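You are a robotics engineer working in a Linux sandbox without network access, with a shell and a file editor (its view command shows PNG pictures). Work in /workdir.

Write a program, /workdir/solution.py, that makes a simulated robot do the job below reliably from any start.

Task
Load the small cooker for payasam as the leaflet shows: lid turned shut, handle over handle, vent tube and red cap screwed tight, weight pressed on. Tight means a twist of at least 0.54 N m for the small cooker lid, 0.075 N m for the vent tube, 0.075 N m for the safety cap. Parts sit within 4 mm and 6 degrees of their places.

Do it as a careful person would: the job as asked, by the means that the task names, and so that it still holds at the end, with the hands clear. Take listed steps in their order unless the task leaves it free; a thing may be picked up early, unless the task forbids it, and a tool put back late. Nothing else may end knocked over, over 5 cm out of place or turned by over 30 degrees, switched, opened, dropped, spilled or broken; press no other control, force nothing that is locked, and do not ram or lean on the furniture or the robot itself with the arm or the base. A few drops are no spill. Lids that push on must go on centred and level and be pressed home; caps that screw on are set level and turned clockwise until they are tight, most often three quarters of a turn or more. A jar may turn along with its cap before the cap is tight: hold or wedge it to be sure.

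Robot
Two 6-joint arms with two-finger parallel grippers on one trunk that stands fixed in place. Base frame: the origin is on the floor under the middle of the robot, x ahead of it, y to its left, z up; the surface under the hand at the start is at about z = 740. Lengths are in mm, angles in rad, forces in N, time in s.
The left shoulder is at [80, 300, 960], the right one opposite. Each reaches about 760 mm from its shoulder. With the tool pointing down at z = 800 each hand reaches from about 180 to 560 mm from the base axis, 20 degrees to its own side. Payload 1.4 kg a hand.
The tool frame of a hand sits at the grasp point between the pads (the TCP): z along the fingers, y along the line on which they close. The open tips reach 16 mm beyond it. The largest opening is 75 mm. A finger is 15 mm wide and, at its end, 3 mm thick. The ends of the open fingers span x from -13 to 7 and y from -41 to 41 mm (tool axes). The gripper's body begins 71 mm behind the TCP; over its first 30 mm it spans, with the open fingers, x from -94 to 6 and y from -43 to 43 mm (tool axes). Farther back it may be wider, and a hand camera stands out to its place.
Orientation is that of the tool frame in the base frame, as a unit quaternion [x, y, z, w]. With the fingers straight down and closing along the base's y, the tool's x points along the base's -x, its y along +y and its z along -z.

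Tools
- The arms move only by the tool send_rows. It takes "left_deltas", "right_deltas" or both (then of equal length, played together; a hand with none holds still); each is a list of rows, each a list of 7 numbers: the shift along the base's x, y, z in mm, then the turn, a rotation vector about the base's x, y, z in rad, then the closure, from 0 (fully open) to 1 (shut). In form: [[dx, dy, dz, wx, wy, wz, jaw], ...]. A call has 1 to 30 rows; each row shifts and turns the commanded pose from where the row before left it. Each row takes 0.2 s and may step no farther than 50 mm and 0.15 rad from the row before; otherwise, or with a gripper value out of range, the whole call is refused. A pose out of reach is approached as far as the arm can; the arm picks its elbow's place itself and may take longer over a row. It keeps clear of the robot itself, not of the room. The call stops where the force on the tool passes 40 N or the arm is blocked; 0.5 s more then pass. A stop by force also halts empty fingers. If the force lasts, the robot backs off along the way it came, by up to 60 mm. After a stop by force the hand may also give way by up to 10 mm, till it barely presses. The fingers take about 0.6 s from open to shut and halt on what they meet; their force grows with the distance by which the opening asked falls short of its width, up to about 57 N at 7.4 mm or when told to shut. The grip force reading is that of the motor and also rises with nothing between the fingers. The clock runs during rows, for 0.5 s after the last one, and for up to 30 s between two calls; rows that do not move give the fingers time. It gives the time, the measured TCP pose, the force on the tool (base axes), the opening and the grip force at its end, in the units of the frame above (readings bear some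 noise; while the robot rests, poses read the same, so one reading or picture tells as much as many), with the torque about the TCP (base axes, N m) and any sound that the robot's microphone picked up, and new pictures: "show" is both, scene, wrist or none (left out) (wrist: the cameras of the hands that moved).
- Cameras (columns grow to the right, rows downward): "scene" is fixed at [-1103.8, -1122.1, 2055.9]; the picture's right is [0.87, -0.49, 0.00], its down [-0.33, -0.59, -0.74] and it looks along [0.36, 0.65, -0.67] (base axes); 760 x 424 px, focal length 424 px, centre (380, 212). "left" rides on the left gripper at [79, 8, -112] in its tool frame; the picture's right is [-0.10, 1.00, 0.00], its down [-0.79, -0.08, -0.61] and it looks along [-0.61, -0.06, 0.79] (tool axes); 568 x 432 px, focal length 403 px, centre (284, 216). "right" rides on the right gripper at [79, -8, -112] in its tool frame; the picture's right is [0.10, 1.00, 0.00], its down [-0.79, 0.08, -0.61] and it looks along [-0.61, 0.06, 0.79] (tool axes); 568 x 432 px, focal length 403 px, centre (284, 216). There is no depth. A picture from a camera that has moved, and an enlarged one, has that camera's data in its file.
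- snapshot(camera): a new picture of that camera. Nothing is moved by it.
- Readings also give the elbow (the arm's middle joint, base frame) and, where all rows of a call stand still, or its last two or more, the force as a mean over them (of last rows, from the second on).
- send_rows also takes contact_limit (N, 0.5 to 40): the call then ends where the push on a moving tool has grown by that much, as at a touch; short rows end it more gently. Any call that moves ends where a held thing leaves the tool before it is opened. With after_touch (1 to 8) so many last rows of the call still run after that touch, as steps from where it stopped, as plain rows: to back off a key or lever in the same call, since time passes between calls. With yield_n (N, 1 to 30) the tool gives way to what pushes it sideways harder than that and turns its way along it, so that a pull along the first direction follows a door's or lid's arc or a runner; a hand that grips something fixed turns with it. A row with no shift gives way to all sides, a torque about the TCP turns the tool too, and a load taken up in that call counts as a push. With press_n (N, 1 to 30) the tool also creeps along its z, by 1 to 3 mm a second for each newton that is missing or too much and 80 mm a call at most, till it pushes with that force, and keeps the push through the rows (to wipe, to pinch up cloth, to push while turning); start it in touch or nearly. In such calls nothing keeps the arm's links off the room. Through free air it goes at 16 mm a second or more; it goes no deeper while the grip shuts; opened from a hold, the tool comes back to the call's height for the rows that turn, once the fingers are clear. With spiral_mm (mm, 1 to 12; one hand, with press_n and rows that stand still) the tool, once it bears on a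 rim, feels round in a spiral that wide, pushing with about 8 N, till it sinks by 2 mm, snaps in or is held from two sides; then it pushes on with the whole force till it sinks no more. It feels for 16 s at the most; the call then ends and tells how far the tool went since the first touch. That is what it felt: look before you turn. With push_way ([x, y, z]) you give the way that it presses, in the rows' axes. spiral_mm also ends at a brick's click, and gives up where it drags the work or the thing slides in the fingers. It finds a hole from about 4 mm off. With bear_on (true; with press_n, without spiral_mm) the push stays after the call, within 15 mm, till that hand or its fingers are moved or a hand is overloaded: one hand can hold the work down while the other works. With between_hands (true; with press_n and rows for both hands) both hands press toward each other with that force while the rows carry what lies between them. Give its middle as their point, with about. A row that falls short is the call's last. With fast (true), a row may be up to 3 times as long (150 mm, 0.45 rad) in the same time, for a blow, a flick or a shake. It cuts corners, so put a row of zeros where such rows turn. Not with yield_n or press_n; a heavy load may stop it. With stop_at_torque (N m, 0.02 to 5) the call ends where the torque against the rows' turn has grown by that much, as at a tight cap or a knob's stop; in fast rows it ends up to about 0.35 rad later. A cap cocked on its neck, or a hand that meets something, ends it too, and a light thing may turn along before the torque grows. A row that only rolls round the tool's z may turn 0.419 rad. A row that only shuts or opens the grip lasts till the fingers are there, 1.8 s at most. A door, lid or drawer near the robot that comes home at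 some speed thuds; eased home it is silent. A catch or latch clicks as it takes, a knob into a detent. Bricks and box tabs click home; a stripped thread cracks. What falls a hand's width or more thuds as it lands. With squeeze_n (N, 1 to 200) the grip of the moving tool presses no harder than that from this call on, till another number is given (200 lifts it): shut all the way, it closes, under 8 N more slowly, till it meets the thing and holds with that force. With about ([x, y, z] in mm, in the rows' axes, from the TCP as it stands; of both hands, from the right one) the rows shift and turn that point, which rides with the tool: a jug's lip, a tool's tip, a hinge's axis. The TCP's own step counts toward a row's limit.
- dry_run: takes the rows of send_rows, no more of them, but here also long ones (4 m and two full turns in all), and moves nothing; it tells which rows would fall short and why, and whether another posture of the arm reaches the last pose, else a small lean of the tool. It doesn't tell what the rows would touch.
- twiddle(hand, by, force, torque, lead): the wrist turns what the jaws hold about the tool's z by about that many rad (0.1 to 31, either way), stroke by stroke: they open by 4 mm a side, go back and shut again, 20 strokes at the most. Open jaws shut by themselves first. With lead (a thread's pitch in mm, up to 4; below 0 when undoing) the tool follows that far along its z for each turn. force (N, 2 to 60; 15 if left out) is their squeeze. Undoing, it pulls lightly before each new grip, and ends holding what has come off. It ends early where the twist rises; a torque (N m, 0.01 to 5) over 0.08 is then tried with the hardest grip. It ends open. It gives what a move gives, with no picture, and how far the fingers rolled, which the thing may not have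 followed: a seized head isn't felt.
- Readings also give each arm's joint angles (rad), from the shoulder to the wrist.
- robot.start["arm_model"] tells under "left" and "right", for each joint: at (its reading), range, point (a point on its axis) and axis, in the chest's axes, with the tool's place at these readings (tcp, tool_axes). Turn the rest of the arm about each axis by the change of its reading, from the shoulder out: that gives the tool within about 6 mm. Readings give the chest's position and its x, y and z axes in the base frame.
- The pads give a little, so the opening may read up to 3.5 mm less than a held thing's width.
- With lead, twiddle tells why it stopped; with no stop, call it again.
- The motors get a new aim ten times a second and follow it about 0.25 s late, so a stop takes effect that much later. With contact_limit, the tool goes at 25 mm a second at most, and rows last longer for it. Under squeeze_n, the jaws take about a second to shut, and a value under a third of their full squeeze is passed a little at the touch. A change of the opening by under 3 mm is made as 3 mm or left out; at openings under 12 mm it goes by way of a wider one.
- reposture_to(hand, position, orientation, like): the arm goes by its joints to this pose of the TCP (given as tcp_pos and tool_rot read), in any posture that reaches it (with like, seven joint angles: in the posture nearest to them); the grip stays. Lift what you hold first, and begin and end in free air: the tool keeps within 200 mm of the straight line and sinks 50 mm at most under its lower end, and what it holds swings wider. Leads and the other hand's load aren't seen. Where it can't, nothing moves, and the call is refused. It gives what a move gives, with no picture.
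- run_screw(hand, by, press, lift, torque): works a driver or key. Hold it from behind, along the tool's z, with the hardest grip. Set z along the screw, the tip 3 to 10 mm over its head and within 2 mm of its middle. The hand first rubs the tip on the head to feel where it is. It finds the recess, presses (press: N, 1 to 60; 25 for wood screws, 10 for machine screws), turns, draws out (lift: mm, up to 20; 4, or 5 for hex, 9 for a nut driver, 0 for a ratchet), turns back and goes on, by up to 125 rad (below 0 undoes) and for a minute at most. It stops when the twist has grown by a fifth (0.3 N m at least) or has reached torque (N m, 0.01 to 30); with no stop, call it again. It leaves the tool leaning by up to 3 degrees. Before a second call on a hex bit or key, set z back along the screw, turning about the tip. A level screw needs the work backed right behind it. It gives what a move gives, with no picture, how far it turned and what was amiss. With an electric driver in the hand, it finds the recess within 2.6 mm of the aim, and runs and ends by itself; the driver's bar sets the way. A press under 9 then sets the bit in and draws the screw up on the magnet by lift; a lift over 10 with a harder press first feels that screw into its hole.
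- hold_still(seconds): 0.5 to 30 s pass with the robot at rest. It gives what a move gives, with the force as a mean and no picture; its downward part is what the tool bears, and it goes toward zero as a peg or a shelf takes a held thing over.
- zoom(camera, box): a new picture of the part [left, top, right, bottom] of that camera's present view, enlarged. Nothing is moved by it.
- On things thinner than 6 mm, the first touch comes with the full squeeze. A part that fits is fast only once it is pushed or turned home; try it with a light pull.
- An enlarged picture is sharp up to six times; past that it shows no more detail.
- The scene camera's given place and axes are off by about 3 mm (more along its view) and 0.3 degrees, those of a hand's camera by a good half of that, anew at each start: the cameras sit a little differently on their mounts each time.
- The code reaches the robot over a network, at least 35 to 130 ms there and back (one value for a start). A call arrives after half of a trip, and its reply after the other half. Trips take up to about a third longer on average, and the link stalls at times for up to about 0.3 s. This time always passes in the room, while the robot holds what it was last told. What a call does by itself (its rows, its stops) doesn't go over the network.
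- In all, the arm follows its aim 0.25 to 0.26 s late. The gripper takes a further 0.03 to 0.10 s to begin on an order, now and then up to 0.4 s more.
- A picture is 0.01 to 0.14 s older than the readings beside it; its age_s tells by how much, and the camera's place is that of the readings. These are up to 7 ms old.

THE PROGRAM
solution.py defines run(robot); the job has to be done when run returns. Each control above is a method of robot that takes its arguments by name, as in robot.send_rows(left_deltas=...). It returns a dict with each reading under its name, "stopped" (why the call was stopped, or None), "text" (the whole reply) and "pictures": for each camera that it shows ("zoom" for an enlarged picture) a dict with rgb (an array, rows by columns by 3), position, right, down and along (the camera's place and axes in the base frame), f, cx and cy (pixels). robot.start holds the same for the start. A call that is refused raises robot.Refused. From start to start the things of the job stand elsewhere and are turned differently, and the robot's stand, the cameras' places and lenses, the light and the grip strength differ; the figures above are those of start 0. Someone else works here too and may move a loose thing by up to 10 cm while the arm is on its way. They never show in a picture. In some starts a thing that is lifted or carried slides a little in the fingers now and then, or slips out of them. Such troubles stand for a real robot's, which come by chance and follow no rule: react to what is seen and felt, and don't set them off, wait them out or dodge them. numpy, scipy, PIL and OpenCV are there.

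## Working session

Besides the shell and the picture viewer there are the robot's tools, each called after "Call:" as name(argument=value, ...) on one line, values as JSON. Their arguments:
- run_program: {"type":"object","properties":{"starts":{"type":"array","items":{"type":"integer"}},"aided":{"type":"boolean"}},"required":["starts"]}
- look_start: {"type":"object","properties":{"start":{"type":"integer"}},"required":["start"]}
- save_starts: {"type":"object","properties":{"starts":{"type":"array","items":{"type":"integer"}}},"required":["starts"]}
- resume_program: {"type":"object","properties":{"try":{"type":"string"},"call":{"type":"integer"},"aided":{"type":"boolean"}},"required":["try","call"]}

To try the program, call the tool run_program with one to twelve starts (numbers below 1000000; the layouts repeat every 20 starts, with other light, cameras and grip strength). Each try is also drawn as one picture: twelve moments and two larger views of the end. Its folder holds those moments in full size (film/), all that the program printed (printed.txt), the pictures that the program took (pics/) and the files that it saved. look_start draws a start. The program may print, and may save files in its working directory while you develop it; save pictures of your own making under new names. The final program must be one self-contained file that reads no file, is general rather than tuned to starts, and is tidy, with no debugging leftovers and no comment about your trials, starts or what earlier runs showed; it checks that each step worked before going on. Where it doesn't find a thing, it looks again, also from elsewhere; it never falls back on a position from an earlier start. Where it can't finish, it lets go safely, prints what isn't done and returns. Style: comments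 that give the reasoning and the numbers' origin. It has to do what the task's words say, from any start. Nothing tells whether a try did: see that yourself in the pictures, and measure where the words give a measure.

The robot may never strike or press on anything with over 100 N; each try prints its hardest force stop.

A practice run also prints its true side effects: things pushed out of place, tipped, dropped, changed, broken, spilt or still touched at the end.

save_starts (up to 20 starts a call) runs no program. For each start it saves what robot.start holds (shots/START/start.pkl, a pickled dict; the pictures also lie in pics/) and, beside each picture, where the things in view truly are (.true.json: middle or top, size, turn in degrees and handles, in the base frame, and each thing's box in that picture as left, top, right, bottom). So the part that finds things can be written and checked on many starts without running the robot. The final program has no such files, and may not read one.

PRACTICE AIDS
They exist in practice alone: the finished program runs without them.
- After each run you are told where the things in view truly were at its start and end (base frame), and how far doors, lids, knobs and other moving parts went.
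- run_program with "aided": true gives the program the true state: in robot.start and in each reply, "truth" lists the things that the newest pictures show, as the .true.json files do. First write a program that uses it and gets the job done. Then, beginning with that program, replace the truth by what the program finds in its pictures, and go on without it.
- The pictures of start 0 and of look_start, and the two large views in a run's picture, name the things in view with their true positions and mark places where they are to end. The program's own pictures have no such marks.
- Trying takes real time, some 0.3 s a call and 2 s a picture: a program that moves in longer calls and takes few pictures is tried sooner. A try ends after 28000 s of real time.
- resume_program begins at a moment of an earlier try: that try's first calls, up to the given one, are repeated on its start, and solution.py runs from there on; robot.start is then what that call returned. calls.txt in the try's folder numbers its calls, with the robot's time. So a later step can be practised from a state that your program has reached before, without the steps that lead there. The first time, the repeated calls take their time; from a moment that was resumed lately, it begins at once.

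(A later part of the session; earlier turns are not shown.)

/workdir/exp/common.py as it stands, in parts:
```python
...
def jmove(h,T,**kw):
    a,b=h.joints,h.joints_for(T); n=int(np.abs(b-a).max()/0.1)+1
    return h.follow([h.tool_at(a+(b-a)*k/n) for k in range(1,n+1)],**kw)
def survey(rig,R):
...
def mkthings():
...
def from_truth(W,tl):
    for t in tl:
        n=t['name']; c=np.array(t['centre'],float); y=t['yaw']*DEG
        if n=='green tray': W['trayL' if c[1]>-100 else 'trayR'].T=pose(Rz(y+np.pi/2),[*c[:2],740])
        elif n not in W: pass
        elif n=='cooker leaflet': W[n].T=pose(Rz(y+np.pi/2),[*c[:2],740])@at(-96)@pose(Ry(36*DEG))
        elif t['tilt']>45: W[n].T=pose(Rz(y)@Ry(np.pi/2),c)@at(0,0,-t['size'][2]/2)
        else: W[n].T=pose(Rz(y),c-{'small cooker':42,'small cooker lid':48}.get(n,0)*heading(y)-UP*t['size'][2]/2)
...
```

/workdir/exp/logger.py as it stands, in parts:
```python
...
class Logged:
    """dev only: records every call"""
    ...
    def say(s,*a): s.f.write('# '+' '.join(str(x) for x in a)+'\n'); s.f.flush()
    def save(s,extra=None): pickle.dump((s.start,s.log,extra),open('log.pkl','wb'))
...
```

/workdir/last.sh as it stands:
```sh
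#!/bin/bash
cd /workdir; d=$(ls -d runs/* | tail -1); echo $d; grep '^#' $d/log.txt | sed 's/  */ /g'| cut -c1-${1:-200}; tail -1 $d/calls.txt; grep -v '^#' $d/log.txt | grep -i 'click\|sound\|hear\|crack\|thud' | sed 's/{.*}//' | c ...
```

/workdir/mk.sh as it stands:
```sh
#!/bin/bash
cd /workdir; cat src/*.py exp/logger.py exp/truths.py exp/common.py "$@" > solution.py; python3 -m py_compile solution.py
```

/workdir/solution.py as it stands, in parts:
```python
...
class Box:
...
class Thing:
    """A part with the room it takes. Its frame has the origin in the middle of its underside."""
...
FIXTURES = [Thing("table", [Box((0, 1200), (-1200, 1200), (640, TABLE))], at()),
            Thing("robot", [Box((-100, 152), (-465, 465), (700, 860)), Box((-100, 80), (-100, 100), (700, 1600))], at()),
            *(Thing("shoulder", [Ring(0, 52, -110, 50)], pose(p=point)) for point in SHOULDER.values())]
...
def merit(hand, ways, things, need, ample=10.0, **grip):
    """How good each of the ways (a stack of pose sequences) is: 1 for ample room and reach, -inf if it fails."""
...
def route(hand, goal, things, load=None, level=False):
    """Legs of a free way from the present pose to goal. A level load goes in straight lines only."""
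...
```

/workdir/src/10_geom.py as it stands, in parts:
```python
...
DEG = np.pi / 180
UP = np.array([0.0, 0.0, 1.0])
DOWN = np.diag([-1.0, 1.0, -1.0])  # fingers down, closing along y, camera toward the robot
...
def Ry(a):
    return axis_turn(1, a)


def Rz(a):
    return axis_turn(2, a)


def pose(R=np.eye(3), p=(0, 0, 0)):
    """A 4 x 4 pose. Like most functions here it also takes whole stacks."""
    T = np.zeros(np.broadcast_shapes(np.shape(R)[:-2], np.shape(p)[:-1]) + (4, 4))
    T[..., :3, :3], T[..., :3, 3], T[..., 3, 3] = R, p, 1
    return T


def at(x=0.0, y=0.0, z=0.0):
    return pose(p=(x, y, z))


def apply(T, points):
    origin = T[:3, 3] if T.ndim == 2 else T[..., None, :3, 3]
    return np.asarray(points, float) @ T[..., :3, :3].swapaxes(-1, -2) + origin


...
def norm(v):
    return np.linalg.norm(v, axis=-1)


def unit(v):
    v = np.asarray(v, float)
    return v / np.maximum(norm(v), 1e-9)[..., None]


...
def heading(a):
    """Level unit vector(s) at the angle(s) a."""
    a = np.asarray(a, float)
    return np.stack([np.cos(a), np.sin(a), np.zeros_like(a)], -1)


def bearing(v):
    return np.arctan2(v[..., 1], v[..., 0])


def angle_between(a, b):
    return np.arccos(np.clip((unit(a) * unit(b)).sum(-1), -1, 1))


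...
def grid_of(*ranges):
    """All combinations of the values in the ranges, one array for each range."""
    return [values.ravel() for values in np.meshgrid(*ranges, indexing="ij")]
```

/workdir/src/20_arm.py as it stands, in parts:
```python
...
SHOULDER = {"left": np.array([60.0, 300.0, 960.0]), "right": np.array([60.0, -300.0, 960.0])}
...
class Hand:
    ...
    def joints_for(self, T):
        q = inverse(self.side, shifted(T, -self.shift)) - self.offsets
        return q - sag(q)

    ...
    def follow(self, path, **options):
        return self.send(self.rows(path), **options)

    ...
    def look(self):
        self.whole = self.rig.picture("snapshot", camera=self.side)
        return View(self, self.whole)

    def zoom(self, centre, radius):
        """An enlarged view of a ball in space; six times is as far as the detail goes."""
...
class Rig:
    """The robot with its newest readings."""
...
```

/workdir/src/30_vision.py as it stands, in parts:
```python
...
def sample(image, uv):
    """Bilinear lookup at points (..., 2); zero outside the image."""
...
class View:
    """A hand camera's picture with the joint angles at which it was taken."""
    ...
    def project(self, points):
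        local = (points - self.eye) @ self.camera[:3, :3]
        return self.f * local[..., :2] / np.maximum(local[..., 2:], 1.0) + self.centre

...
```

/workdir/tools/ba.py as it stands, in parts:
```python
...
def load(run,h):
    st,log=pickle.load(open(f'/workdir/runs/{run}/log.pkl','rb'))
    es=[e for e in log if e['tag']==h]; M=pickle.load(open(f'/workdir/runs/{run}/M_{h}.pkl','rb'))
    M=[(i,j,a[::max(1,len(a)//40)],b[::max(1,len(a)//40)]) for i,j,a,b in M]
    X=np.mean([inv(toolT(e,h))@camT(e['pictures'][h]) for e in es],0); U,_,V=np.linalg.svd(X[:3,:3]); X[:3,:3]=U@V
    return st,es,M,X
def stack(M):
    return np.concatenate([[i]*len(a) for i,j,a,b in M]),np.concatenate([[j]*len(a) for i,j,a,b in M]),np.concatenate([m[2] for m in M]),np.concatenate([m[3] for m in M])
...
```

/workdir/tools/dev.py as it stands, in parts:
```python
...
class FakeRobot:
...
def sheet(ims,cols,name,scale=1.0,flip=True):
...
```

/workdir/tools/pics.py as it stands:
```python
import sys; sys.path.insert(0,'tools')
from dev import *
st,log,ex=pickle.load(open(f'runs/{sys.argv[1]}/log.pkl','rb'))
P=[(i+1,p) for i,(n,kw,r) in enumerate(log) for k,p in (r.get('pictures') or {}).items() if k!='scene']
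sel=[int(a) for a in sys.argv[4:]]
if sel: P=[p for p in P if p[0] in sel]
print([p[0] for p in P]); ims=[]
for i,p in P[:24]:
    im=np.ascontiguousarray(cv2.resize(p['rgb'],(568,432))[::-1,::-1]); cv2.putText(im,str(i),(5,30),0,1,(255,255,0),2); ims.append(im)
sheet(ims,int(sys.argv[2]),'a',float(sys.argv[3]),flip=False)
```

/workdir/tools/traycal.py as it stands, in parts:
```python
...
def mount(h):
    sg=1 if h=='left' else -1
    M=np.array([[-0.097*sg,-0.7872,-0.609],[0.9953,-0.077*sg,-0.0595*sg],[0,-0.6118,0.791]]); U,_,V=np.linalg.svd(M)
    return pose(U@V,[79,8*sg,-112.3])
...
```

```bash
cd /workdir && ./last.sh 420 | sed 's/TRUTH //; s/{}//' | head -100
```

```text
runs/025_start0
# small cooker lid rel [ -0.31 -0.99 852. ] yaw 87.0 tilt 0 [852.0, 902.0] 
# safety cap rel [ -19.8 -272.06 743.5 ] yaw -110.0 tilt 0 [744.0, 759.0] 
# at pick [-0.15 -0.44 1.51] [-1.6 0.2 -0.6]
# grip 19.3 [-0.6 -0.3 1.6] [ 0.14 -0.04 1.03]
# safety cap rel [ -18.8 -269.06 743.5 ] yaw -109.0 tilt 0 [744.0, 759.0] 
# safety cap rel [ -18.8 -269.06 786.5 ] yaw -109.0 tilt 0 [786.0, 802.0] 
# lifted 19.3 [ 0.4 0.4 -0.6]
# safety cap rel [ -5.8 -50.06 910.5 ] yaw 28.0 tilt 1 [910.0, 926.0] 
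# stud [ -3.19 -55.92 902. ]
# CALL 23
# safety cap rel [ 1.2 -55.06 908.5 ] yaw 28.0 tilt 1 [908.0, 924.0] 
# down True [ 3.33 -0.6 -0.57] [-1.1 0.2 0.6]
# safety cap rel [ -0.8 -56.06 902.5 ] yaw 28.0 tilt 1 [902.0, 917.0] 
# spiral 15.600000000000023 stopped in row 2 (right hand): it sank and bears again, or is held from two sides; the commanded pose is now the measured one [-0.12 4.3 -7. ] [-0.6 1. 1.1] 18.9 ['the right tool went since the first touch: [-3.6, 4.1, -5.6]']
# safety cap rel [ -2.8 -53.06 896.5 ] yaw 35.0 tilt 0 [897.0, 912.0] 
# up [-0.1 0.4 -1.3] 18.9
# small cooker lid rel [ -0.31 -0.99 852. ] yaw 87.0 tilt 0 [852.0, 902.0] 
# safety cap rel [ -3.8 -53.06 903.5 ] yaw 35.0 tilt 0 [904.0, 919.0] 
# safety cap rel [ -2.8 -59.06 908.5 ] yaw 35.0 tilt 0 [909.0, 924.0] 
# down True [ 0.43 -2.27 -2.17] [0.3 0.4 2. ]
# safety cap rel [ -2.8 -59.06 901.5 ] yaw 35.0 tilt 0 [902.0, 917.0] 
# spiral 17.199999999999932 None [ 2.54 -3.47 -4.76] [-0.4 1.7 11.7] 18.9 ['the right tool went since the first touch: [1.5, -0.5, -0.9]']
# safety cap rel [ -0.8 -59.06 901.5 ] yaw 36.0 tilt 7 [900.0, 918.0] 
# up [-0.4 0. -0.7] 18.9
# small cooker lid rel [ -0.31 -0.99 852. ] yaw 87.0 tilt 0 [852.0, 902.0] 
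# safety cap rel [ 4.2 -59.06 905.5 ] yaw 36.0 tilt 7 [904.0, 922.0] 
# safety cap rel [ -2.8 -57.06 909.5 ] yaw 35.0 tilt 8 [908.0, 926.0] 
# down True [ 0.31 0.1 -3.2 ] [-0.4 -0.2 1.2]
# safety cap rel [ -2.8 -57.06 901.5 ] yaw 35.0 tilt 7 [900.0, 918.0] 
# spiral 17.299999999999955 None [-2.98 5.89 -8.87] [ 0.6 -2.9 6.5] 18.9 ['the right tool went since the first touch: [-1.4, 3.5, -4.1]']
# safety cap rel [ -2.8 -53.06 897.5 ] yaw 36.0 tilt 5 [896.0, 914.0] 
# up [-0.2 -3.8 -2.8] 18.9
# small cooker lid rel [ 0.48 -0.98 852. ] yaw 85.0 tilt 0 [852.0, 902.0] 
# safety cap rel [ -5.34 -53.16 900.5 ] yaw 36.0 tilt 5 [899.0, 917.0] 
# safety cap rel [ -1.34 -54.16 909.5 ] yaw 36.0 tilt 9 [908.0, 927.0] 
# down True [-0.49 0.99 -2.66] [ 1.1 0.5 -0.5]
# safety cap rel [ -0.34 -54.16 901.5 ] yaw 36.0 tilt 8 [900.0, 919.0] 
# spiral 17.300000000000068 None [-2.49 1.53 -3.76] [1.4 1.5 7.1] 18.9 ['the right tool went since the first touch: [-0.2, -1.1, 0.0]']
# safety cap rel [ -0.34 -56.16 901.5 ] yaw 37.0 tilt 8 [900.0, 919.0] 
# up [ 0.2 -0.1 -1.3] 18.9
# small cooker lid rel [ 0.48 -0.98 852. ] yaw 85.0 tilt 0 [852.0, 902.0] 
# safety cap rel [-10.34 -59.16 905.5 ] yaw 37.0 tilt 8 [904.0, 922.0] 
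# safety cap rel [ 0.66 -52.16 909.5 ] yaw 36.0 tilt 9 [907.0, 926.0] 
# down True [ 0.08 4.53 -2.74] [-0.9 0.2 -0.9]
# safety cap rel [ 0.66 -52.16 902.5 ] yaw 36.0 tilt 9 [900.0, 919.0] 
# spiral 17.300000000000068 None [-1.3 3.23 -3.52] [2.3 1.5 7.4] 18.9 ['the right tool went since the first touch: [-0.1, -1.1, 0.1]']
# safety cap rel [ 0.66 -53.16 902.5 ] yaw 37.0 tilt 8 [900.0, 919.0] 
# up [-0.1 -0.6 -1.6] 18.9
# small cooker lid rel [ 0.48 -0.98 852. ] yaw 85.0 tilt 0 [852.0, 902.0] 
# safety cap rel [ -8.34 -56.16 906.5 ] yaw 36.0 tilt 8 [905.0, 923.0] 
# safety cap rel [ 0.66 -56.16 909.5 ] yaw 36.0 tilt 9 [908.0, 927.0] 
# down True [ 1.52 0.01 -3.02] [0.3 0.7 1.7]
# safety cap rel [ 1.66 -56.16 901.5 ] yaw 36.0 tilt 9 [900.0, 918.0] 
# spiral 17.299999999999955 None [-0.48 0.54 -3.95] [2.2 1.3 7. ] 18.9 ['the right tool went since the first touch: [-0.4, -0.7, 0.2]']
# safety cap rel [ 1.66 -56.16 901.5 ] yaw 37.0 tilt 8 [900.0, 919.0] 
# up [-0.1 0. 0.1] 18.9
# small cooker lid rel [ 0.48 -0.98 852. ] yaw 85.0 tilt 0 [852.0, 902.0] 
# safety cap rel [ -8.34 -59.16 905.5 ] yaw 36.0 tilt 8 [904.0, 922.0] 
666 821.9 s snapshot
```

```bash
cd /workdir && python3 tools/pics.py 025_start0 3 0.8 20 21 29 33 | cut -c1-300; cp pics/a.png pics/b.png; python3 tools/pics.py 023_start0 3 0.8 14 15 24 25 26 27 28 35 36| cut -c1-300; python3 - <<'E'
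import cv2,numpy as np
a=cv2.imread('/workdir/pics/a.png');b=cv2.imread('/workdir/pics/b.png')
cv2.imwrite('/workdir/pics/a.png',np.vstack([b,a]))
E
```

```text
[21, 29, 33]
[15, 27, 28, 35, 36]
```

View /workdir/pics/a.png

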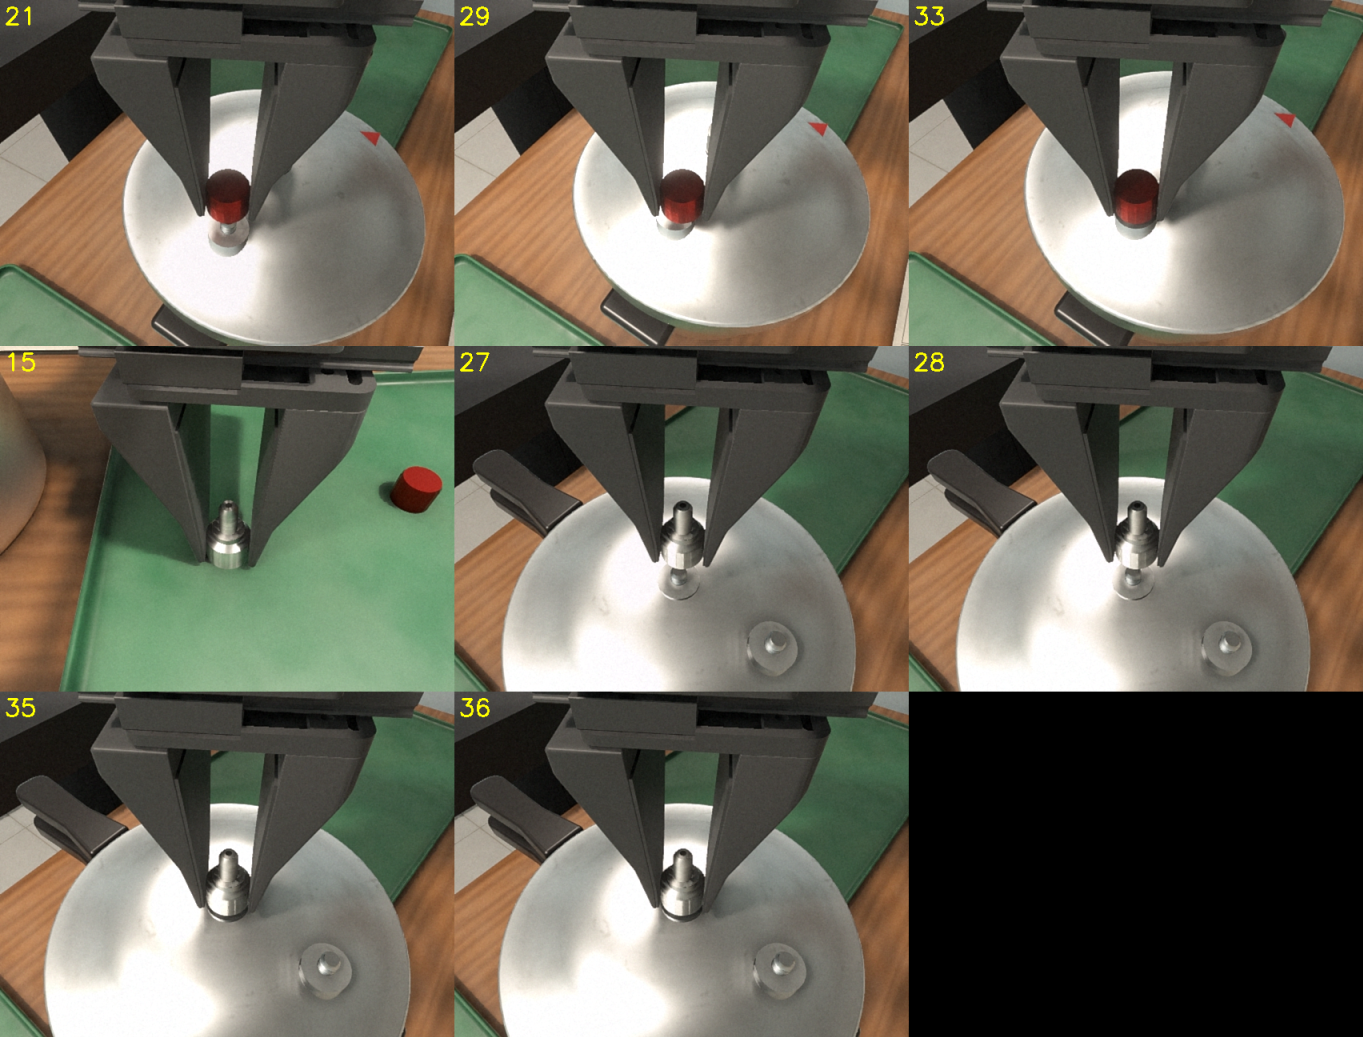

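```bash
cd /workdir
cat > exp/d1.py <<'E'
def viewpoints(hand, target, reach, things):
    az,tilt=grid_of(bearing(target-SHOULDER[hand.side])+np.arange(-105,106,15)*DEG,np.arange(-45,31,15)*DEG)
    R=Rz(az)@Ry(tilt)@DOWN
    sight=hand.mount[:3,:3]@unit([0,-0.23,1])
    T=pose(R,target-R@(hand.mount[:3,3]+reach*sight))
    m=merit(hand,T[:,None],things,15,30,opening=75)-0.8*angle_between(R@sight,-UP)-0.1*np.abs(hand.joints_for(T)[:,5])
    return T[m.argmax()],m.max()
def run(robot):
    R=Logged(robot); rig=Rig(R); W=mkthings()
    FIXTURES[1]=Thing("robot", [Box((-100, 165), (-478, 478), (700, 873)), Box((-100, 80), (-100, 100), (700, 1600))], at())
    import io,contextlib
    with contextlib.redirect_stdout(io.StringIO()): views,trays=survey(rig,R)
    for n,kw,r in R.log: from_truth(W,r.get('truth') or [])
    marks=[]
    for n,reach,z in (('small cooker lid',270,18),('cooker grid',220,18),('pan cover',220,10),('small cooker',250,122),('dal pan',220,36),('jaggery pan',220,36),('rubber gasket',260,10),('vent tube',190,0),('safety cap',190,8),('whistle weight',190,0)):
        t=W[n]
        if t.T is None: R.say('unseen',n); continue
        c=t.place+UP*z if z else apply(t.T,[0,0,16])
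        h=rig.left if c[1]>-20 or n in('cooker grid','pan cover') else rig.right
        obst=[t for t in W.values() if t.T is not None]
        T,m=viewpoints(h,c,reach,obst)
        if m<-9: R.say('no view',n); continue
        try: legs=route(h,T,obst)
        except Trouble: R.say('no route',n); continue
        s=h.follow([p for leg in legs for p in leg])
        if s: R.say('stopped',n,s)
        h.look(); marks.append((n,h.side,len(R.log)-1)); from_truth(W,R.log[-1][2].get('truth') or [])
        if reach==190: h.zoom(c,30)
        if n=='pan cover' or (n=='small cooker' and h is rig.left): jmove(h,pose(DOWN,[270,370,1010]))
    R.save(dict(marks=marks,cal=[[h.offsets,h.shift,h.mount] for h in rig.hands],trays=trays))
E
./mk.sh exp/d1.py
```

```text
(no output)
```

Call:
run_program(starts=[20,21,22,23,24,25,26,27,28,29], aided=true)

```text
start 20: the program ran to its end; ended at 113 s after 60 calls; force stops 0; side effects: none; picture: runs/026_start20/film.png
truly, at the start (base frame, mm): small cooker middle [395.0, -180.0, 801.0], turned -180.0 degrees; cooker grid middle [454.0, 11.0, 753.0], turned 84.0 degrees; dal pan middle [310.0, -365.0, 762.0], turned 90.0 degrees; jaggery pan middle [460.0, -365.0, 762.0], turned 90.0 degrees; pan cover middle [295.0, 29.0, 757.0], turned 84.0 degrees; rubber gasket middle [439.0, -609.0, 749.0], turned -110.0 degrees; small cooker lid middle [397.0, 216.0, 769.0], turned -96.0 degrees; vent tube middle [562.0, -339.0, 750.0], turned 65.0 degrees; safety cap middle [418.0, -455.0, 751.0], turned -110.0 degrees; whistle weight middle [222.0, -461.0, 752.0], turned 90.0 degrees; green tray middle [390.0, 159.0, 746.0], turned -96.0 degrees; green tray middle [385.0, -505.0, 746.0], turned -90.0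 degrees
truly, at the end (base frame, mm): small cooker middle [395.0, -180.0, 801.0], turned -180.0 degrees; cooker grid middle [454.0, 11.0, 753.0], turned 84.0 degrees; dal pan middle [310.0, -365.0, 762.0], turned 90.0 degrees; jaggery pan middle [460.0, -365.0, 762.0], turned 90.0 degrees; pan cover middle [295.0, 29.0, 757.0], turned 84.0 degrees; rubber gasket middle [439.0, -609.0, 749.0], turned -110.0 degrees; small cooker lid middle [397.0, 216.0, 769.0], turned -96.0 degrees; safety cap middle [418.0, -455.0, 751.0], turned -110.0 degrees; whistle weight middle [222.0, -461.0, 752.0], turned 90.0 degrees; green tray middle [385.0, -505.0, 746.0], turned -90.0 degrees; green tray middle [390.0, 159.0, 746.0], turned -96.0 degrees

start 21: the program ran to its end; ended at 117 s after 60 calls; force stops 0; side effects: none; picture: runs/026_start21/film.png
truly, at the start (base frame, mm): small cooker middle [495.0, -180.0, 801.0], turned -180.0 degrees; cooker grid middle [583.0, 10.0, 753.0], turned 86.0 degrees; dal pan middle [434.0, -368.0, 762.0], turned 92.0 degrees; jaggery pan middle [583.0, -362.0, 762.0], turned 92.0 degrees; pan cover middle [441.0, 6.0, 758.0], turned -5.0 degrees; rubber gasket middle [517.0, -605.0, 749.0], turned 92.0 degrees; small cooker lid middle [518.0, 212.0, 769.0], turned -94.0 degrees; vent tube middle [639.0, -457.0, 754.0], turned -116.0 degrees; safety cap middle [424.0, -448.0, 751.0], turned -3.0 degrees; whistle weight middle [402.0, -534.0, 756.0], turned 28.0 degrees; green tray middle [513.0, 156.0, 746.0], turned -94.0 degrees; green tray middle [513.0, -505.0, 746.0], turned -88.0 degrees
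truly, at the end (base frame, mm): small cooker middle [495.0, -180.0, 801.0], turned -180.0 degrees; cooker grid middle [583.0, 10.0, 753.0], turned 86.0 degrees; dal pan middle [434.0, -368.0, 762.0], turned 92.0 degrees; jaggery pan middle [583.0, -362.0, 762.0], turned 92.0 degrees; pan cover middle [441.0, 6.0, 758.0], turned -5.0 degrees; rubber gasket middle [517.0, -605.0, 749.0], turned 92.0 degrees; small cooker lid middle [518.0, 212.0, 769.0], turned -94.0 degrees; vent tube middle [639.0, -457.0, 754.0], turned -116.0 degrees; safety cap middle [424.0, -448.0, 751.0], turned -3.0 degrees; whistle weight middle [402.0, -534.0, 756.0], turned 28.0 degrees; green tray middle [513.0, -505.0, 746.0], turned -88.0 degrees; yellow tray middle [490.0, -915.0, 757.0], turned -90.0 degrees; green tray middle [513.0, 156.0, 746.0], turned -94.0 degrees

start 22: the program ran to its end; ended at 101 s after 58 calls; force stops 0; side effects: none; picture: runs/026_start22/film.png
truly, at the start (base frame, mm): small cooker middle [445.0, -130.0, 801.0], turned 180.0 degrees; cooker grid middle [549.0, 55.0, 753.0], turned 91.0 degrees; dal pan middle [360.0, -315.0, 762.0], turned 90.0 degrees; jaggery pan middle [497.0, -302.0, 762.0], turned 90.0 degrees; pan cover middle [374.0, 56.0, 758.0], turned -30.0 degrees; rubber gasket middle [467.0, -560.0, 749.0], turned 90.0 degrees; small cooker lid middle [437.0, 308.0, 769.0], turned 144.0 degrees; vent tube middle [616.0, -338.0, 750.0], turned -80.0 degrees; safety cap middle [346.0, -500.0, 751.0], turned 104.0 degrees; whistle weight middle [373.0, -424.0, 756.0], turned -143.0 degrees; green tray middle [435.0, -455.0, 746.0], turned -90.0 degrees; green tray middle [467.0, 194.0, 746.0], turned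 -89.0 degrees
truly, at the end (base frame, mm): small cooker middle [445.0, -130.0, 801.0], turned 180.0 degrees; cooker grid middle [549.0, 55.0, 753.0], turned 91.0 degrees; dal pan middle [360.0, -315.0, 762.0], turned 90.0 degrees; jaggery pan middle [497.0, -302.0, 762.0], turned 90.0 degrees; pan cover middle [374.0, 56.0, 758.0], turned -30.0 degrees; rubber gasket middle [467.0, -560.0, 749.0], turned 90.0 degrees; small cooker lid middle [437.0, 308.0, 769.0], turned 144.0 degrees; vent tube middle [616.0, -338.0, 750.0], turned -80.0 degrees; safety cap middle [346.0, -500.0, 751.0], turned 104.0 degrees; whistle weight middle [373.0, -424.0, 756.0], turned -143.0 degrees; green tray middle [435.0, -455.0, 746.0], turned -90.0 degrees; green tray middle [467.0, 194.0, 746.0], turned -89.0 degrees; cooker leaflet middle [748.0, -206.0, 873.0], turned -90.0 degrees; yellow tray middle [440.0, -865.0, 757.0], turned -90.0 degrees

start 23: the program ran to its end; ended at 101 s after 58 calls; force stops 0; side effects: none; picture: runs/026_start23/film.png
truly, at the start (base frame, mm): small cooker middle [445.0, -80.0, 801.0], turned -180.0 degrees; cooker grid middle [535.0, 119.0, 753.0], turned 87.0 degrees; dal pan middle [358.0, -262.0, 762.0], turned 90.0 degrees; jaggery pan middle [508.0, -261.0, 762.0], turned 90.0 degrees; pan cover middle [376.0, 129.0, 757.0], turned 87.0 degrees; rubber gasket middle [435.0, -501.0, 749.0], turned 90.0 degrees; small cooker lid middle [467.0, 321.0, 769.0], turned -93.0 degrees; vent tube middle [561.0, -349.0, 754.0], turned 112.0 degrees; safety cap middle [485.0, -382.0, 751.0], turned 134.0 degrees; whistle weight middle [389.0, -383.0, 756.0], turned -176.0 degrees; green tray middle [434.0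, -401.0, 746.0], turned -90.0 degrees; green tray middle [464.0, 264.0, 746.0], turned -93.0 degrees
truly, at the end (base frame, mm): small cooker middle [445.0, -80.0, 801.0], turned -180.0 degrees; cooker grid middle [535.0, 119.0, 753.0], turned 87.0 degrees; dal pan middle [358.0, -262.0, 762.0], turned 90.0 degrees; jaggery pan middle [508.0, -261.0, 762.0], turned 90.0 degrees; pan cover middle [376.0, 129.0, 757.0], turned 87.0 degrees; rubber gasket middle [435.0, -501.0, 749.0], turned 90.0 degrees; small cooker lid middle [467.0, 321.0, 769.0], turned -93.0 degrees; vent tube middle [561.0, -349.0, 754.0], turned 112.0 degrees; safety cap middle [485.0, -382.0, 751.0], turned 134.0 degrees; whistle weight middle [389.0, -383.0, 756.0], turned -176.0 degrees; green tray middle [434.0, -401.0, 746.0], turned -90.0 degrees; green tray middle [464.0, 264.0, 746.0], turned -93.0 degrees; yellow dumpling middle [625.0, -345.0, 489.0], turned 179.0 degrees; white dumpling middle [625.0, -275.0, 489.0], turned 148.0 degrees; yellow tray middle [440.0, -815.0, 757.0], turned -90.0 degrees; brown dumpling middle [625.0, -205.0, 489.0], turned 90.0 degrees

start 24: the program ran to its end; ended at 120 s after 61 calls; force stops 0; side effects: none; picture: runs/026_start24/film.png
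truly, at the start (base frame, mm): small cooker middle [483.0, -162.0, 801.0], turned 180.0 degrees; cooker grid middle [550.0, 33.0, 753.0], turned 92.0 degrees; dal pan middle [410.0, -365.0, 762.0], turned 90.0 degrees; jaggery pan middle [560.0, -365.0, 762.0], turned 90.0 degrees; pan cover middle [390.0, 29.0, 757.0], turned 92.0 degrees; rubber gasket middle [485.0, -605.0, 749.0], turned 90.0 degrees; small cooker lid middle [464.0, 228.0, 769.0], turned -88.0 degrees; vent tube middle [718.0, -436.0, 750.0], turned 152.0 degrees; safety cap middle [353.0, -445.0, 751.0], turned -99.0 degrees; whistle weight middle [421.0, -466.0, 756.0], turned -176.0 degrees; green tray middle [466.0, 171.0, 746.0], turned -88.0 degrees; green tray middle [485.0, -505.0, 746.0], turned -90.0 degrees
truly, at the end (base frame, mm): small cooker middle [483.0, -162.0, 801.0], turned 180.0 degrees; cooker grid middle [550.0, 33.0, 753.0], turned 92.0 degrees; dal pan middle [410.0, -365.0, 762.0], turned 90.0 degrees; jaggery pan middle [560.0, -365.0, 762.0], turned 90.0 degrees; pan cover middle [390.0, 29.0, 757.0], turned 92.0 degrees; rubber gasket middle [485.0, -605.0, 749.0], turned 90.0 degrees; small cooker lid middle [464.0, 228.0, 769.0], turned -88.0 degrees; vent tube middle [718.0, -436.0, 750.0], turned 152.0 degrees; safety cap middle [353.0, -445.0, 751.0], turned -99.0 degrees; whistle weight middle [421.0, -466.0, 756.0], turned -176.0 degrees; green tray middle [485.0, -505.0, 746.0], turned -90.0 degrees; green tray middle [466.0, 171.0, 746.0], turned -88.0 degrees; yellow tray middle [490.0, -915.0, 757.0], turned -90.0 degrees

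start 25: the program ran to its end; ended at 115 s after 59 calls; force stops 0; side effects: none; picture: runs/026_start25/film.png
truly, at the start (base frame, mm): small cooker middle [475.0, -120.0, 801.0], turned 0.0 degrees; cooker grid middle [510.0, 59.0, 753.0], turned 88.0 degrees; dal pan middle [364.0, -331.0, 762.0], turned -1.0 degrees; jaggery pan middle [502.0, -315.0, 762.0], turned 91.0 degrees; pan cover middle [350.0, 66.0, 757.0], turned 88.0 degrees; rubber gasket middle [429.0, -556.0, 749.0], turned 91.0 degrees; small cooker lid middle [446.0, 304.0, 769.0], turned 145.0 degrees; vent tube middle [616.0, -420.0, 750.0], turned -162.0 degrees; safety cap middle [319.0, -492.0, 751.0], turned -170.0 degrees; whistle weight middle [467.0, -426.0, 756.0], turned -108.0 degrees; green tray middle [436.0, 203.0, 746.0], turned -92.0 degrees; green tray middle [428.0, -456.0, 746.0], turned -89.0 degrees
truly, at the end (base frame, mm): small cooker middle [475.0, -120.0, 801.0], turned 0.0 degrees; cooker grid middle [510.0, 59.0, 753.0], turned 88.0 degrees; dal pan middle [364.0, -331.0, 762.0], turned -1.0 degrees; pan cover middle [350.0, 66.0, 757.0], turned 88.0 degrees; rubber gasket middle [429.0, -556.0, 749.0], turned 91.0 degrees; small cooker lid middle [446.0, 304.0, 769.0], turned 145.0 degrees; whistle weight middle [467.0, -426.0, 756.0], turned -108.0 degrees; green tray middle [428.0, -456.0, 746.0], turned -89.0 degrees; green tray middle [436.0, 203.0, 746.0], turned -92.0 degrees; yellow tray middle [440.0, -865.0, 757.0], turned -90.0 degrees

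start 26: the program ran to its end; ended at 122 s after 61 calls; force stops 0; side effects: none; picture: runs/026_start26/film.png
truly, at the start (base frame, mm): small cooker middle [420.0, -178.0, 801.0], turned 178.0 degrees; cooker grid middle [522.0, 6.0, 753.0], turned 91.0 degrees; dal pan middle [360.0, -365.0, 762.0], turned 90.0 degrees; jaggery pan middle [510.0, -365.0, 762.0], turned 90.0 degrees; pan cover middle [362.0, 3.0, 757.0], turned 91.0 degrees; rubber gasket middle [435.0, -605.0, 749.0], turned 90.0 degrees; small cooker lid middle [437.0, 201.0, 769.0], turned -89.0 degrees; vent tube middle [567.0, -447.0, 754.0], turned 124.0 degrees; safety cap middle [383.0, -451.0, 751.0], turned -130.0 degrees; whistle weight middle [271.0, -458.0, 752.0], turned 80.0 degrees; green tray middle [439.0, 144.0, 746.0], turned -89.0 degrees; green tray middle [435.0, -505.0, 746.0], turned -90.0 degrees
truly, at the end (base frame, mm): small cooker middle [420.0, -178.0, 801.0], turned 178.0 degrees; cooker grid middle [522.0, 6.0, 753.0], turned 91.0 degrees; dal pan middle [360.0, -365.0, 762.0], turned 90.0 degrees; jaggery pan middle [510.0, -365.0, 762.0], turned 90.0 degrees; pan cover middle [362.0, 3.0, 757.0], turned 91.0 degrees; rubber gasket middle [435.0, -605.0, 749.0], turned 90.0 degrees; small cooker lid middle [437.0, 201.0, 769.0], turned -89.0 degrees; whistle weight middle [271.0, -458.0, 752.0], turned 80.0 degrees; green tray middle [435.0, -505.0, 746.0], turned -90.0 degrees; green tray middle [439.0, 144.0, 746.0], turned -89.0 degrees

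start 27: the program ran to its end; ended at 112 s after 59 calls; force stops 0; side effects: none; picture: runs/026_start27/film.png
truly, at the start (base frame, mm): small cooker middle [497.0, -124.0, 801.0], turned -174.0 degrees; cooker grid middle [574.0, 73.0, 753.0], turned 85.0 degrees; dal pan middle [410.0, -315.0, 762.0], turned 90.0 degrees; jaggery pan middle [560.0, -315.0, 762.0], turned 90.0 degrees; pan cover middle [414.0, 87.0, 757.0], turned 85.0 degrees; rubber gasket middle [544.0, -556.0, 749.0], turned -3.0 degrees; small cooker lid middle [511.0, 276.0, 769.0], turned -95.0 degrees; vent tube middle [607.0, -403.0, 754.0], turned -72.0 degrees; safety cap middle [515.0, -439.0, 751.0], turned 170.0 degrees; whistle weight middle [392.0, -513.0, 756.0], turned -59.0 degrees; green tray middle [485.0, -455.0, 746.0], turned -90.0 degrees; green tray middle [506.0, 220.0, 746.0], turned -95.0 degrees
truly, at the end (base frame, mm): small cooker middle [497.0, -124.0, 801.0], turned -174.0 degrees; cooker grid middle [574.0, 73.0, 753.0], turned 85.0 degrees; dal pan middle [410.0, -315.0, 762.0], turned 90.0 degrees; jaggery pan middle [560.0, -315.0, 762.0], turned 90.0 degrees; pan cover middle [414.0, 87.0, 757.0], turned 85.0 degrees; rubber gasket middle [544.0, -556.0, 749.0], turned -3.0 degrees; small cooker lid middle [511.0, 276.0, 769.0], turned -95.0 degrees; vent tube middle [607.0, -403.0, 754.0], turned -72.0 degrees; whistle weight middle [392.0, -513.0, 756.0], turned -59.0 degrees; green tray middle [485.0, -455.0, 746.0], turned -90.0 degrees; green tray middle [506.0, 220.0, 746.0], turned -95.0 degrees; yellow tray middle [490.0, -865.0, 757.0], turned -90.0 degrees

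start 28: the program ran to its end; ended at 118 s after 58 calls; force stops 0; side effects: none; picture: runs/026_start28/film.png
truly, at the start (base frame, mm): small cooker middle [505.0, -131.0, 801.0], turned 179.0 degrees; cooker grid middle [592.0, 79.0, 753.0], turned 95.0 degrees; dal pan middle [441.0, -322.0, 762.0], turned -96.0 degrees; jaggery pan middle [577.0, -302.0, 762.0], turned 2.0 degrees; pan cover middle [433.0, 66.0, 757.0], turned 95.0 degrees; rubber gasket middle [485.0, -555.0, 749.0], turned 90.0 degrees; small cooker lid middle [497.0, 269.0, 769.0], turned -85.0 degrees; vent tube middle [655.0, -491.0, 750.0], turned -23.0 degrees; safety cap middle [372.0, -535.0, 751.0], turned 83.0 degrees; whistle weight middle [310.0, -331.0, 752.0], turned -99.0 degrees; green tray middle [485.0, -455.0, 746.0], turned -90.0 degrees; green tray middle [502.0, 212.0, 746.0], turned -85.0 degrees
truly, at the end (base frame, mm): small cooker middle [573.0, -126.0, 801.0], turned 178.0 degrees; cooker grid middle [592.0, 79.0, 753.0], turned 95.0 degrees; dal pan middle [441.0, -322.0, 762.0], turned -96.0 degrees; jaggery pan middle [577.0, -302.0, 762.0], turned 2.0 degrees; pan cover middle [433.0, 66.0, 757.0], turned 95.0 degrees; rubber gasket middle [485.0, -555.0, 749.0], turned 90.0 degrees; small cooker lid middle [497.0, 269.0, 769.0], turned -85.0 degrees; vent tube middle [655.0, -491.0, 750.0], turned -23.0 degrees; safety cap middle [372.0, -535.0, 751.0], turned 83.0 degrees; whistle weight middle [310.0, -331.0, 752.0], turned -99.0 degrees; green tray middle [485.0, -455.0, 746.0], turned -90.0 degrees; green tray middle [502.0, 212.0, 746.0], turned -85.0 degrees

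start 29: the program ran to its end; ended at 117 s after 59 calls; force stops 0; side effects: none; picture: runs/026_start29/film.png
truly, at the start (base frame, mm): small cooker middle [429.0, -182.0, 801.0], turned -178.0 degrees; cooker grid middle [522.0, 12.0, 753.0], turned 86.0 degrees; dal pan middle [360.0, -365.0, 762.0], turned 90.0 degrees; jaggery pan middle [510.0, -365.0, 762.0], turned 90.0 degrees; pan cover middle [362.0, 24.0, 757.0], turned 86.0 degrees; rubber gasket middle [435.0, -605.0, 749.0], turned 90.0 degrees; small cooker lid middle [456.0, 215.0, 769.0], turned -94.0 degrees; vent tube middle [647.0, -436.0, 750.0], turned 164.0 degrees; safety cap middle [272.0, -440.0, 747.0], turned 39.0 degrees; whistle weight middle [392.0, -481.0, 756.0], turned -43.0 degrees; green tray middle [435.0, -505.0, 746.0], turned -90.0 degrees; green tray middle [452.0, 158.0, 746.0], turned -94.0 degrees
truly, at the end (base frame, mm): small cooker middle [429.0, -182.0, 801.0], turned -178.0 degrees; cooker grid middle [522.0, 12.0, 753.0], turned 86.0 degrees; dal pan middle [360.0, -365.0, 762.0], turned 90.0 degrees; jaggery pan middle [510.0, -365.0, 762.0], turned 90.0 degrees; pan cover middle [362.0, 24.0, 757.0], turned 86.0 degrees; rubber gasket middle [435.0, -605.0, 749.0], turned 90.0 degrees; small cooker lid middle [456.0, 215.0, 769.0], turned -94.0 degrees; vent tube middle [647.0, -436.0, 750.0], turned 164.0 degrees; safety cap middle [272.0, -440.0, 747.0], turned 39.0 degrees; whistle weight middle [392.0, -481.0, 756.0], turned -43.0 degrees; green tray middle [435.0, -505.0, 746.0], turned -90.0 degrees; green tray middle [452.0, 158.0, 746.0], turned -94.0 degrees; yellow tray middle [440.0, -915.0, 757.0], turned -90.0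 degrees
```

```bash
cd /workdir && grep -h '^#' runs/026_*/log.txt | grep -v 'trays\|^ ' | sort | uniq -c | cut -c1-150; cat > tools/replay.py <<'E'
import sys; sys.path.insert(0,'/workdir/tools')
from dev import *
class Rec:
    "a logged run; views are rebuilt with the logged calibration"
    def __init__(s,run):
        s.start,s.log,s.extra=pickle.load(open(f'/workdir/runs/{run}/log.pkl','rb')); s.rig=Rig(FakeRobot(s.start))
        for h,c in zip(s.rig.hands,s.extra['cal']): h.offsets,h.shift,h.mount=c
    def view(s,i):
        n,kw,r=s.log[i]; h=getattr(s.rig,kw['camera'])
        j=i
        while 'left_tcp_pos' not in s.log[j][2]: j-=1
        s.rig.reply=s.log[j][2]
        j=i
        while s.log[j][0]!='snapshot' or s.log[j][1]['camera']!=h.side: j-=1
        h.whole=s.log[j][2]['pictures'][h.side]
        return View(h,r['pictures']['zoom' if n=='zoom' else h.side])
    def survey(s): return [s.view(i) for i in [i for i,l in enumerate(s.log) if l[0]=='snapshot'][:16]]
    def truth(s,i):
        d={}
        for n,kw,r in s.log[:i+1]:
            for t in r.get('truth') or []:
                nm=t['name']
                if nm=='green tray': nm='trayL' if t['centre'][1]>-100 else 'trayR'
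                d[nm]=t
        return d
def tpose(t):
    c=np.array(t['centre'],float); y=t['yaw']*DEG
    if t['tilt']>45: return pose(Rz(y)@Ry(np.pi/2),c)@at(0,0,-t['size'][2]/2)
    return pose(Rz(y),c-{'small cooker':42,'small cooker lid':48}.get(t['name'],0)*heading(y)-UP*t['size'][2]/2)
E
cat > /tmp/a.py <<'E'
import sys; sys.path.insert(0,'/workdir/tools')
from replay import *
ims=[]
for n in (20,21,24,25,28,29):
    r=Rec(f'026_start{n}'); V=r.survey()
    xs,ys=np.arange(850,150,-2.),np.arange(520,-780,-2.)
    G=np.stack([*np.meshgrid(xs,ys,indexing='ij'),np.full((len(xs),len(ys)),750.)],-1)
    best=np.zeros(G.shape[:2]); im=np.zeros(G.shape)
    for v in V:
        uv=v.project(G); d=G-v.eye; q=sample(v.free,uv)*(-unit(d)[...,2])**2/norm(d)
        m=q>best; best[m]=q[m]; im[m]=sample(v.rgb,uv)[m]
    ims.append(im)
sheet(ims,2,'a',1.1,flip=False)
E
python3 /tmp/a.py
```

```text
(no output)
```

View /workdir/pics/a.png

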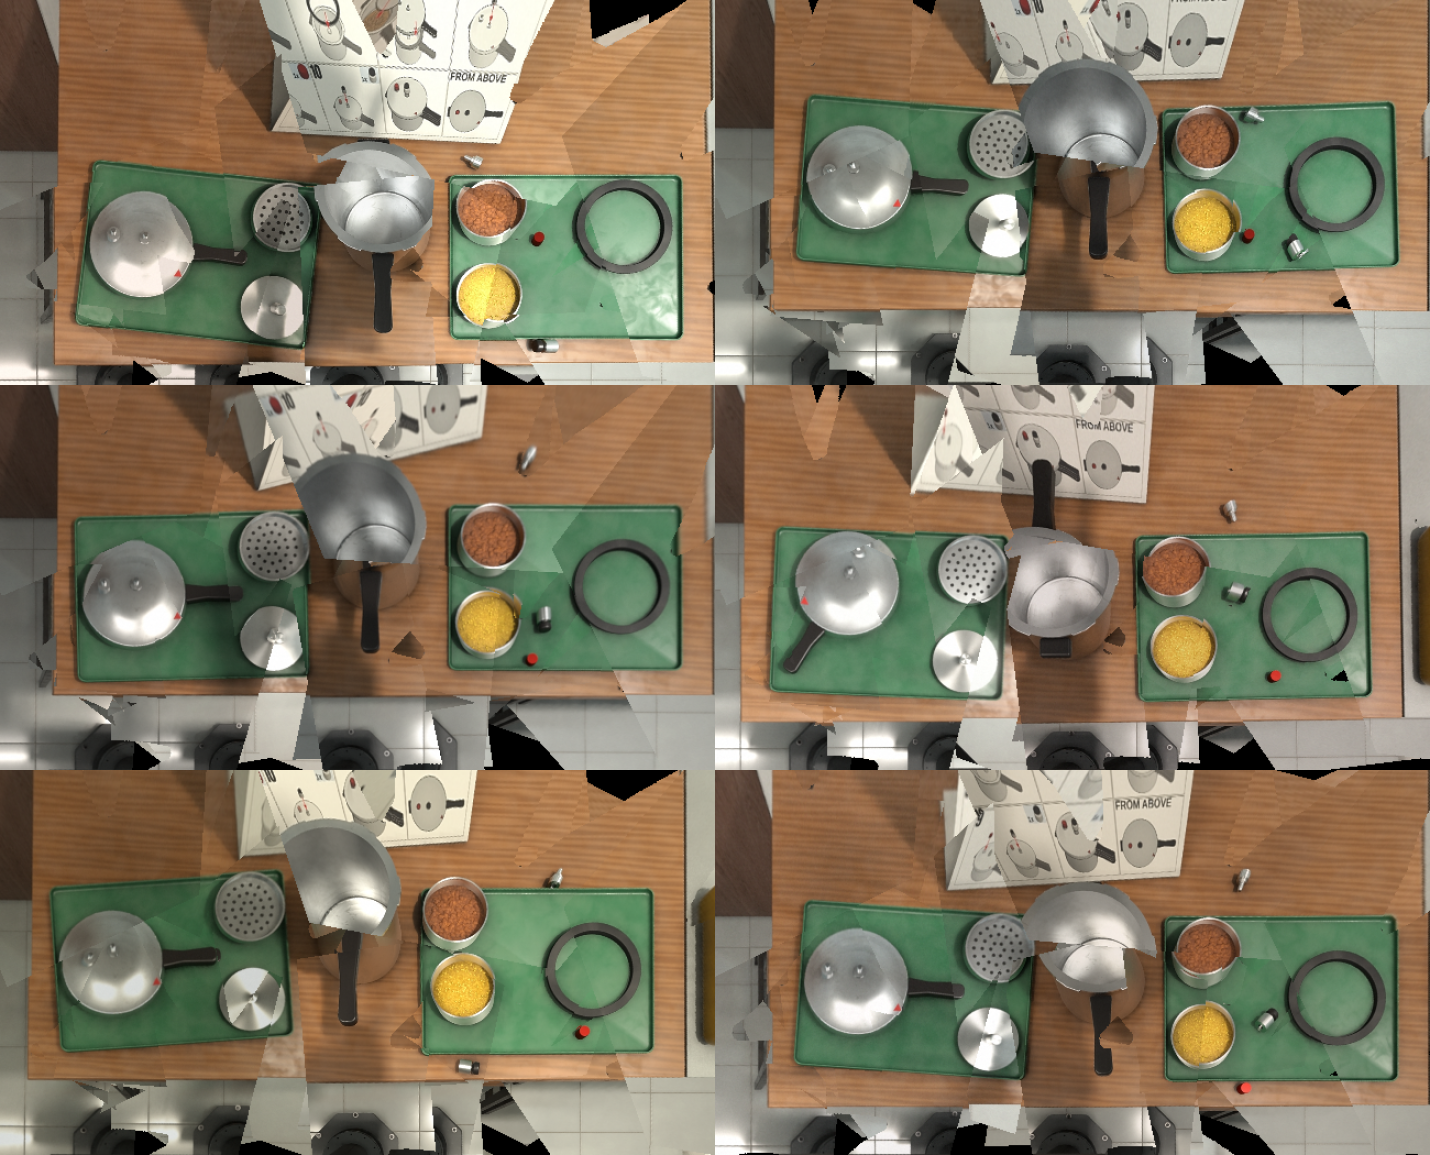

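```bash
cd /workdir && cat > /tmp/a.py <<'E'
import sys; sys.path.insert(0,'/workdir/tools')
from replay import *
ims=[]
for nm in ('vent tube','whistle weight'):
  for n in range(20,30):
    r=Rec(f'026_start{n}')
    for m,side,i in r.extra['marks']:
        if m==nm: ims.append(r.view(i+1).rgb)
for n in range(20,25):
    r=Rec(f'026_start{n}')
    for m,side,i in r.extra['marks']:
        if m=='safety cap': ims.append(r.view(i+1).rgb)
print(ims[0].shape)
ims=[i[40:-40,108:-108] for i in ims]
sheet(ims,5,'a',.8)
E
python3 /tmp/a.py
```

```text
(432, 568, 3)
```

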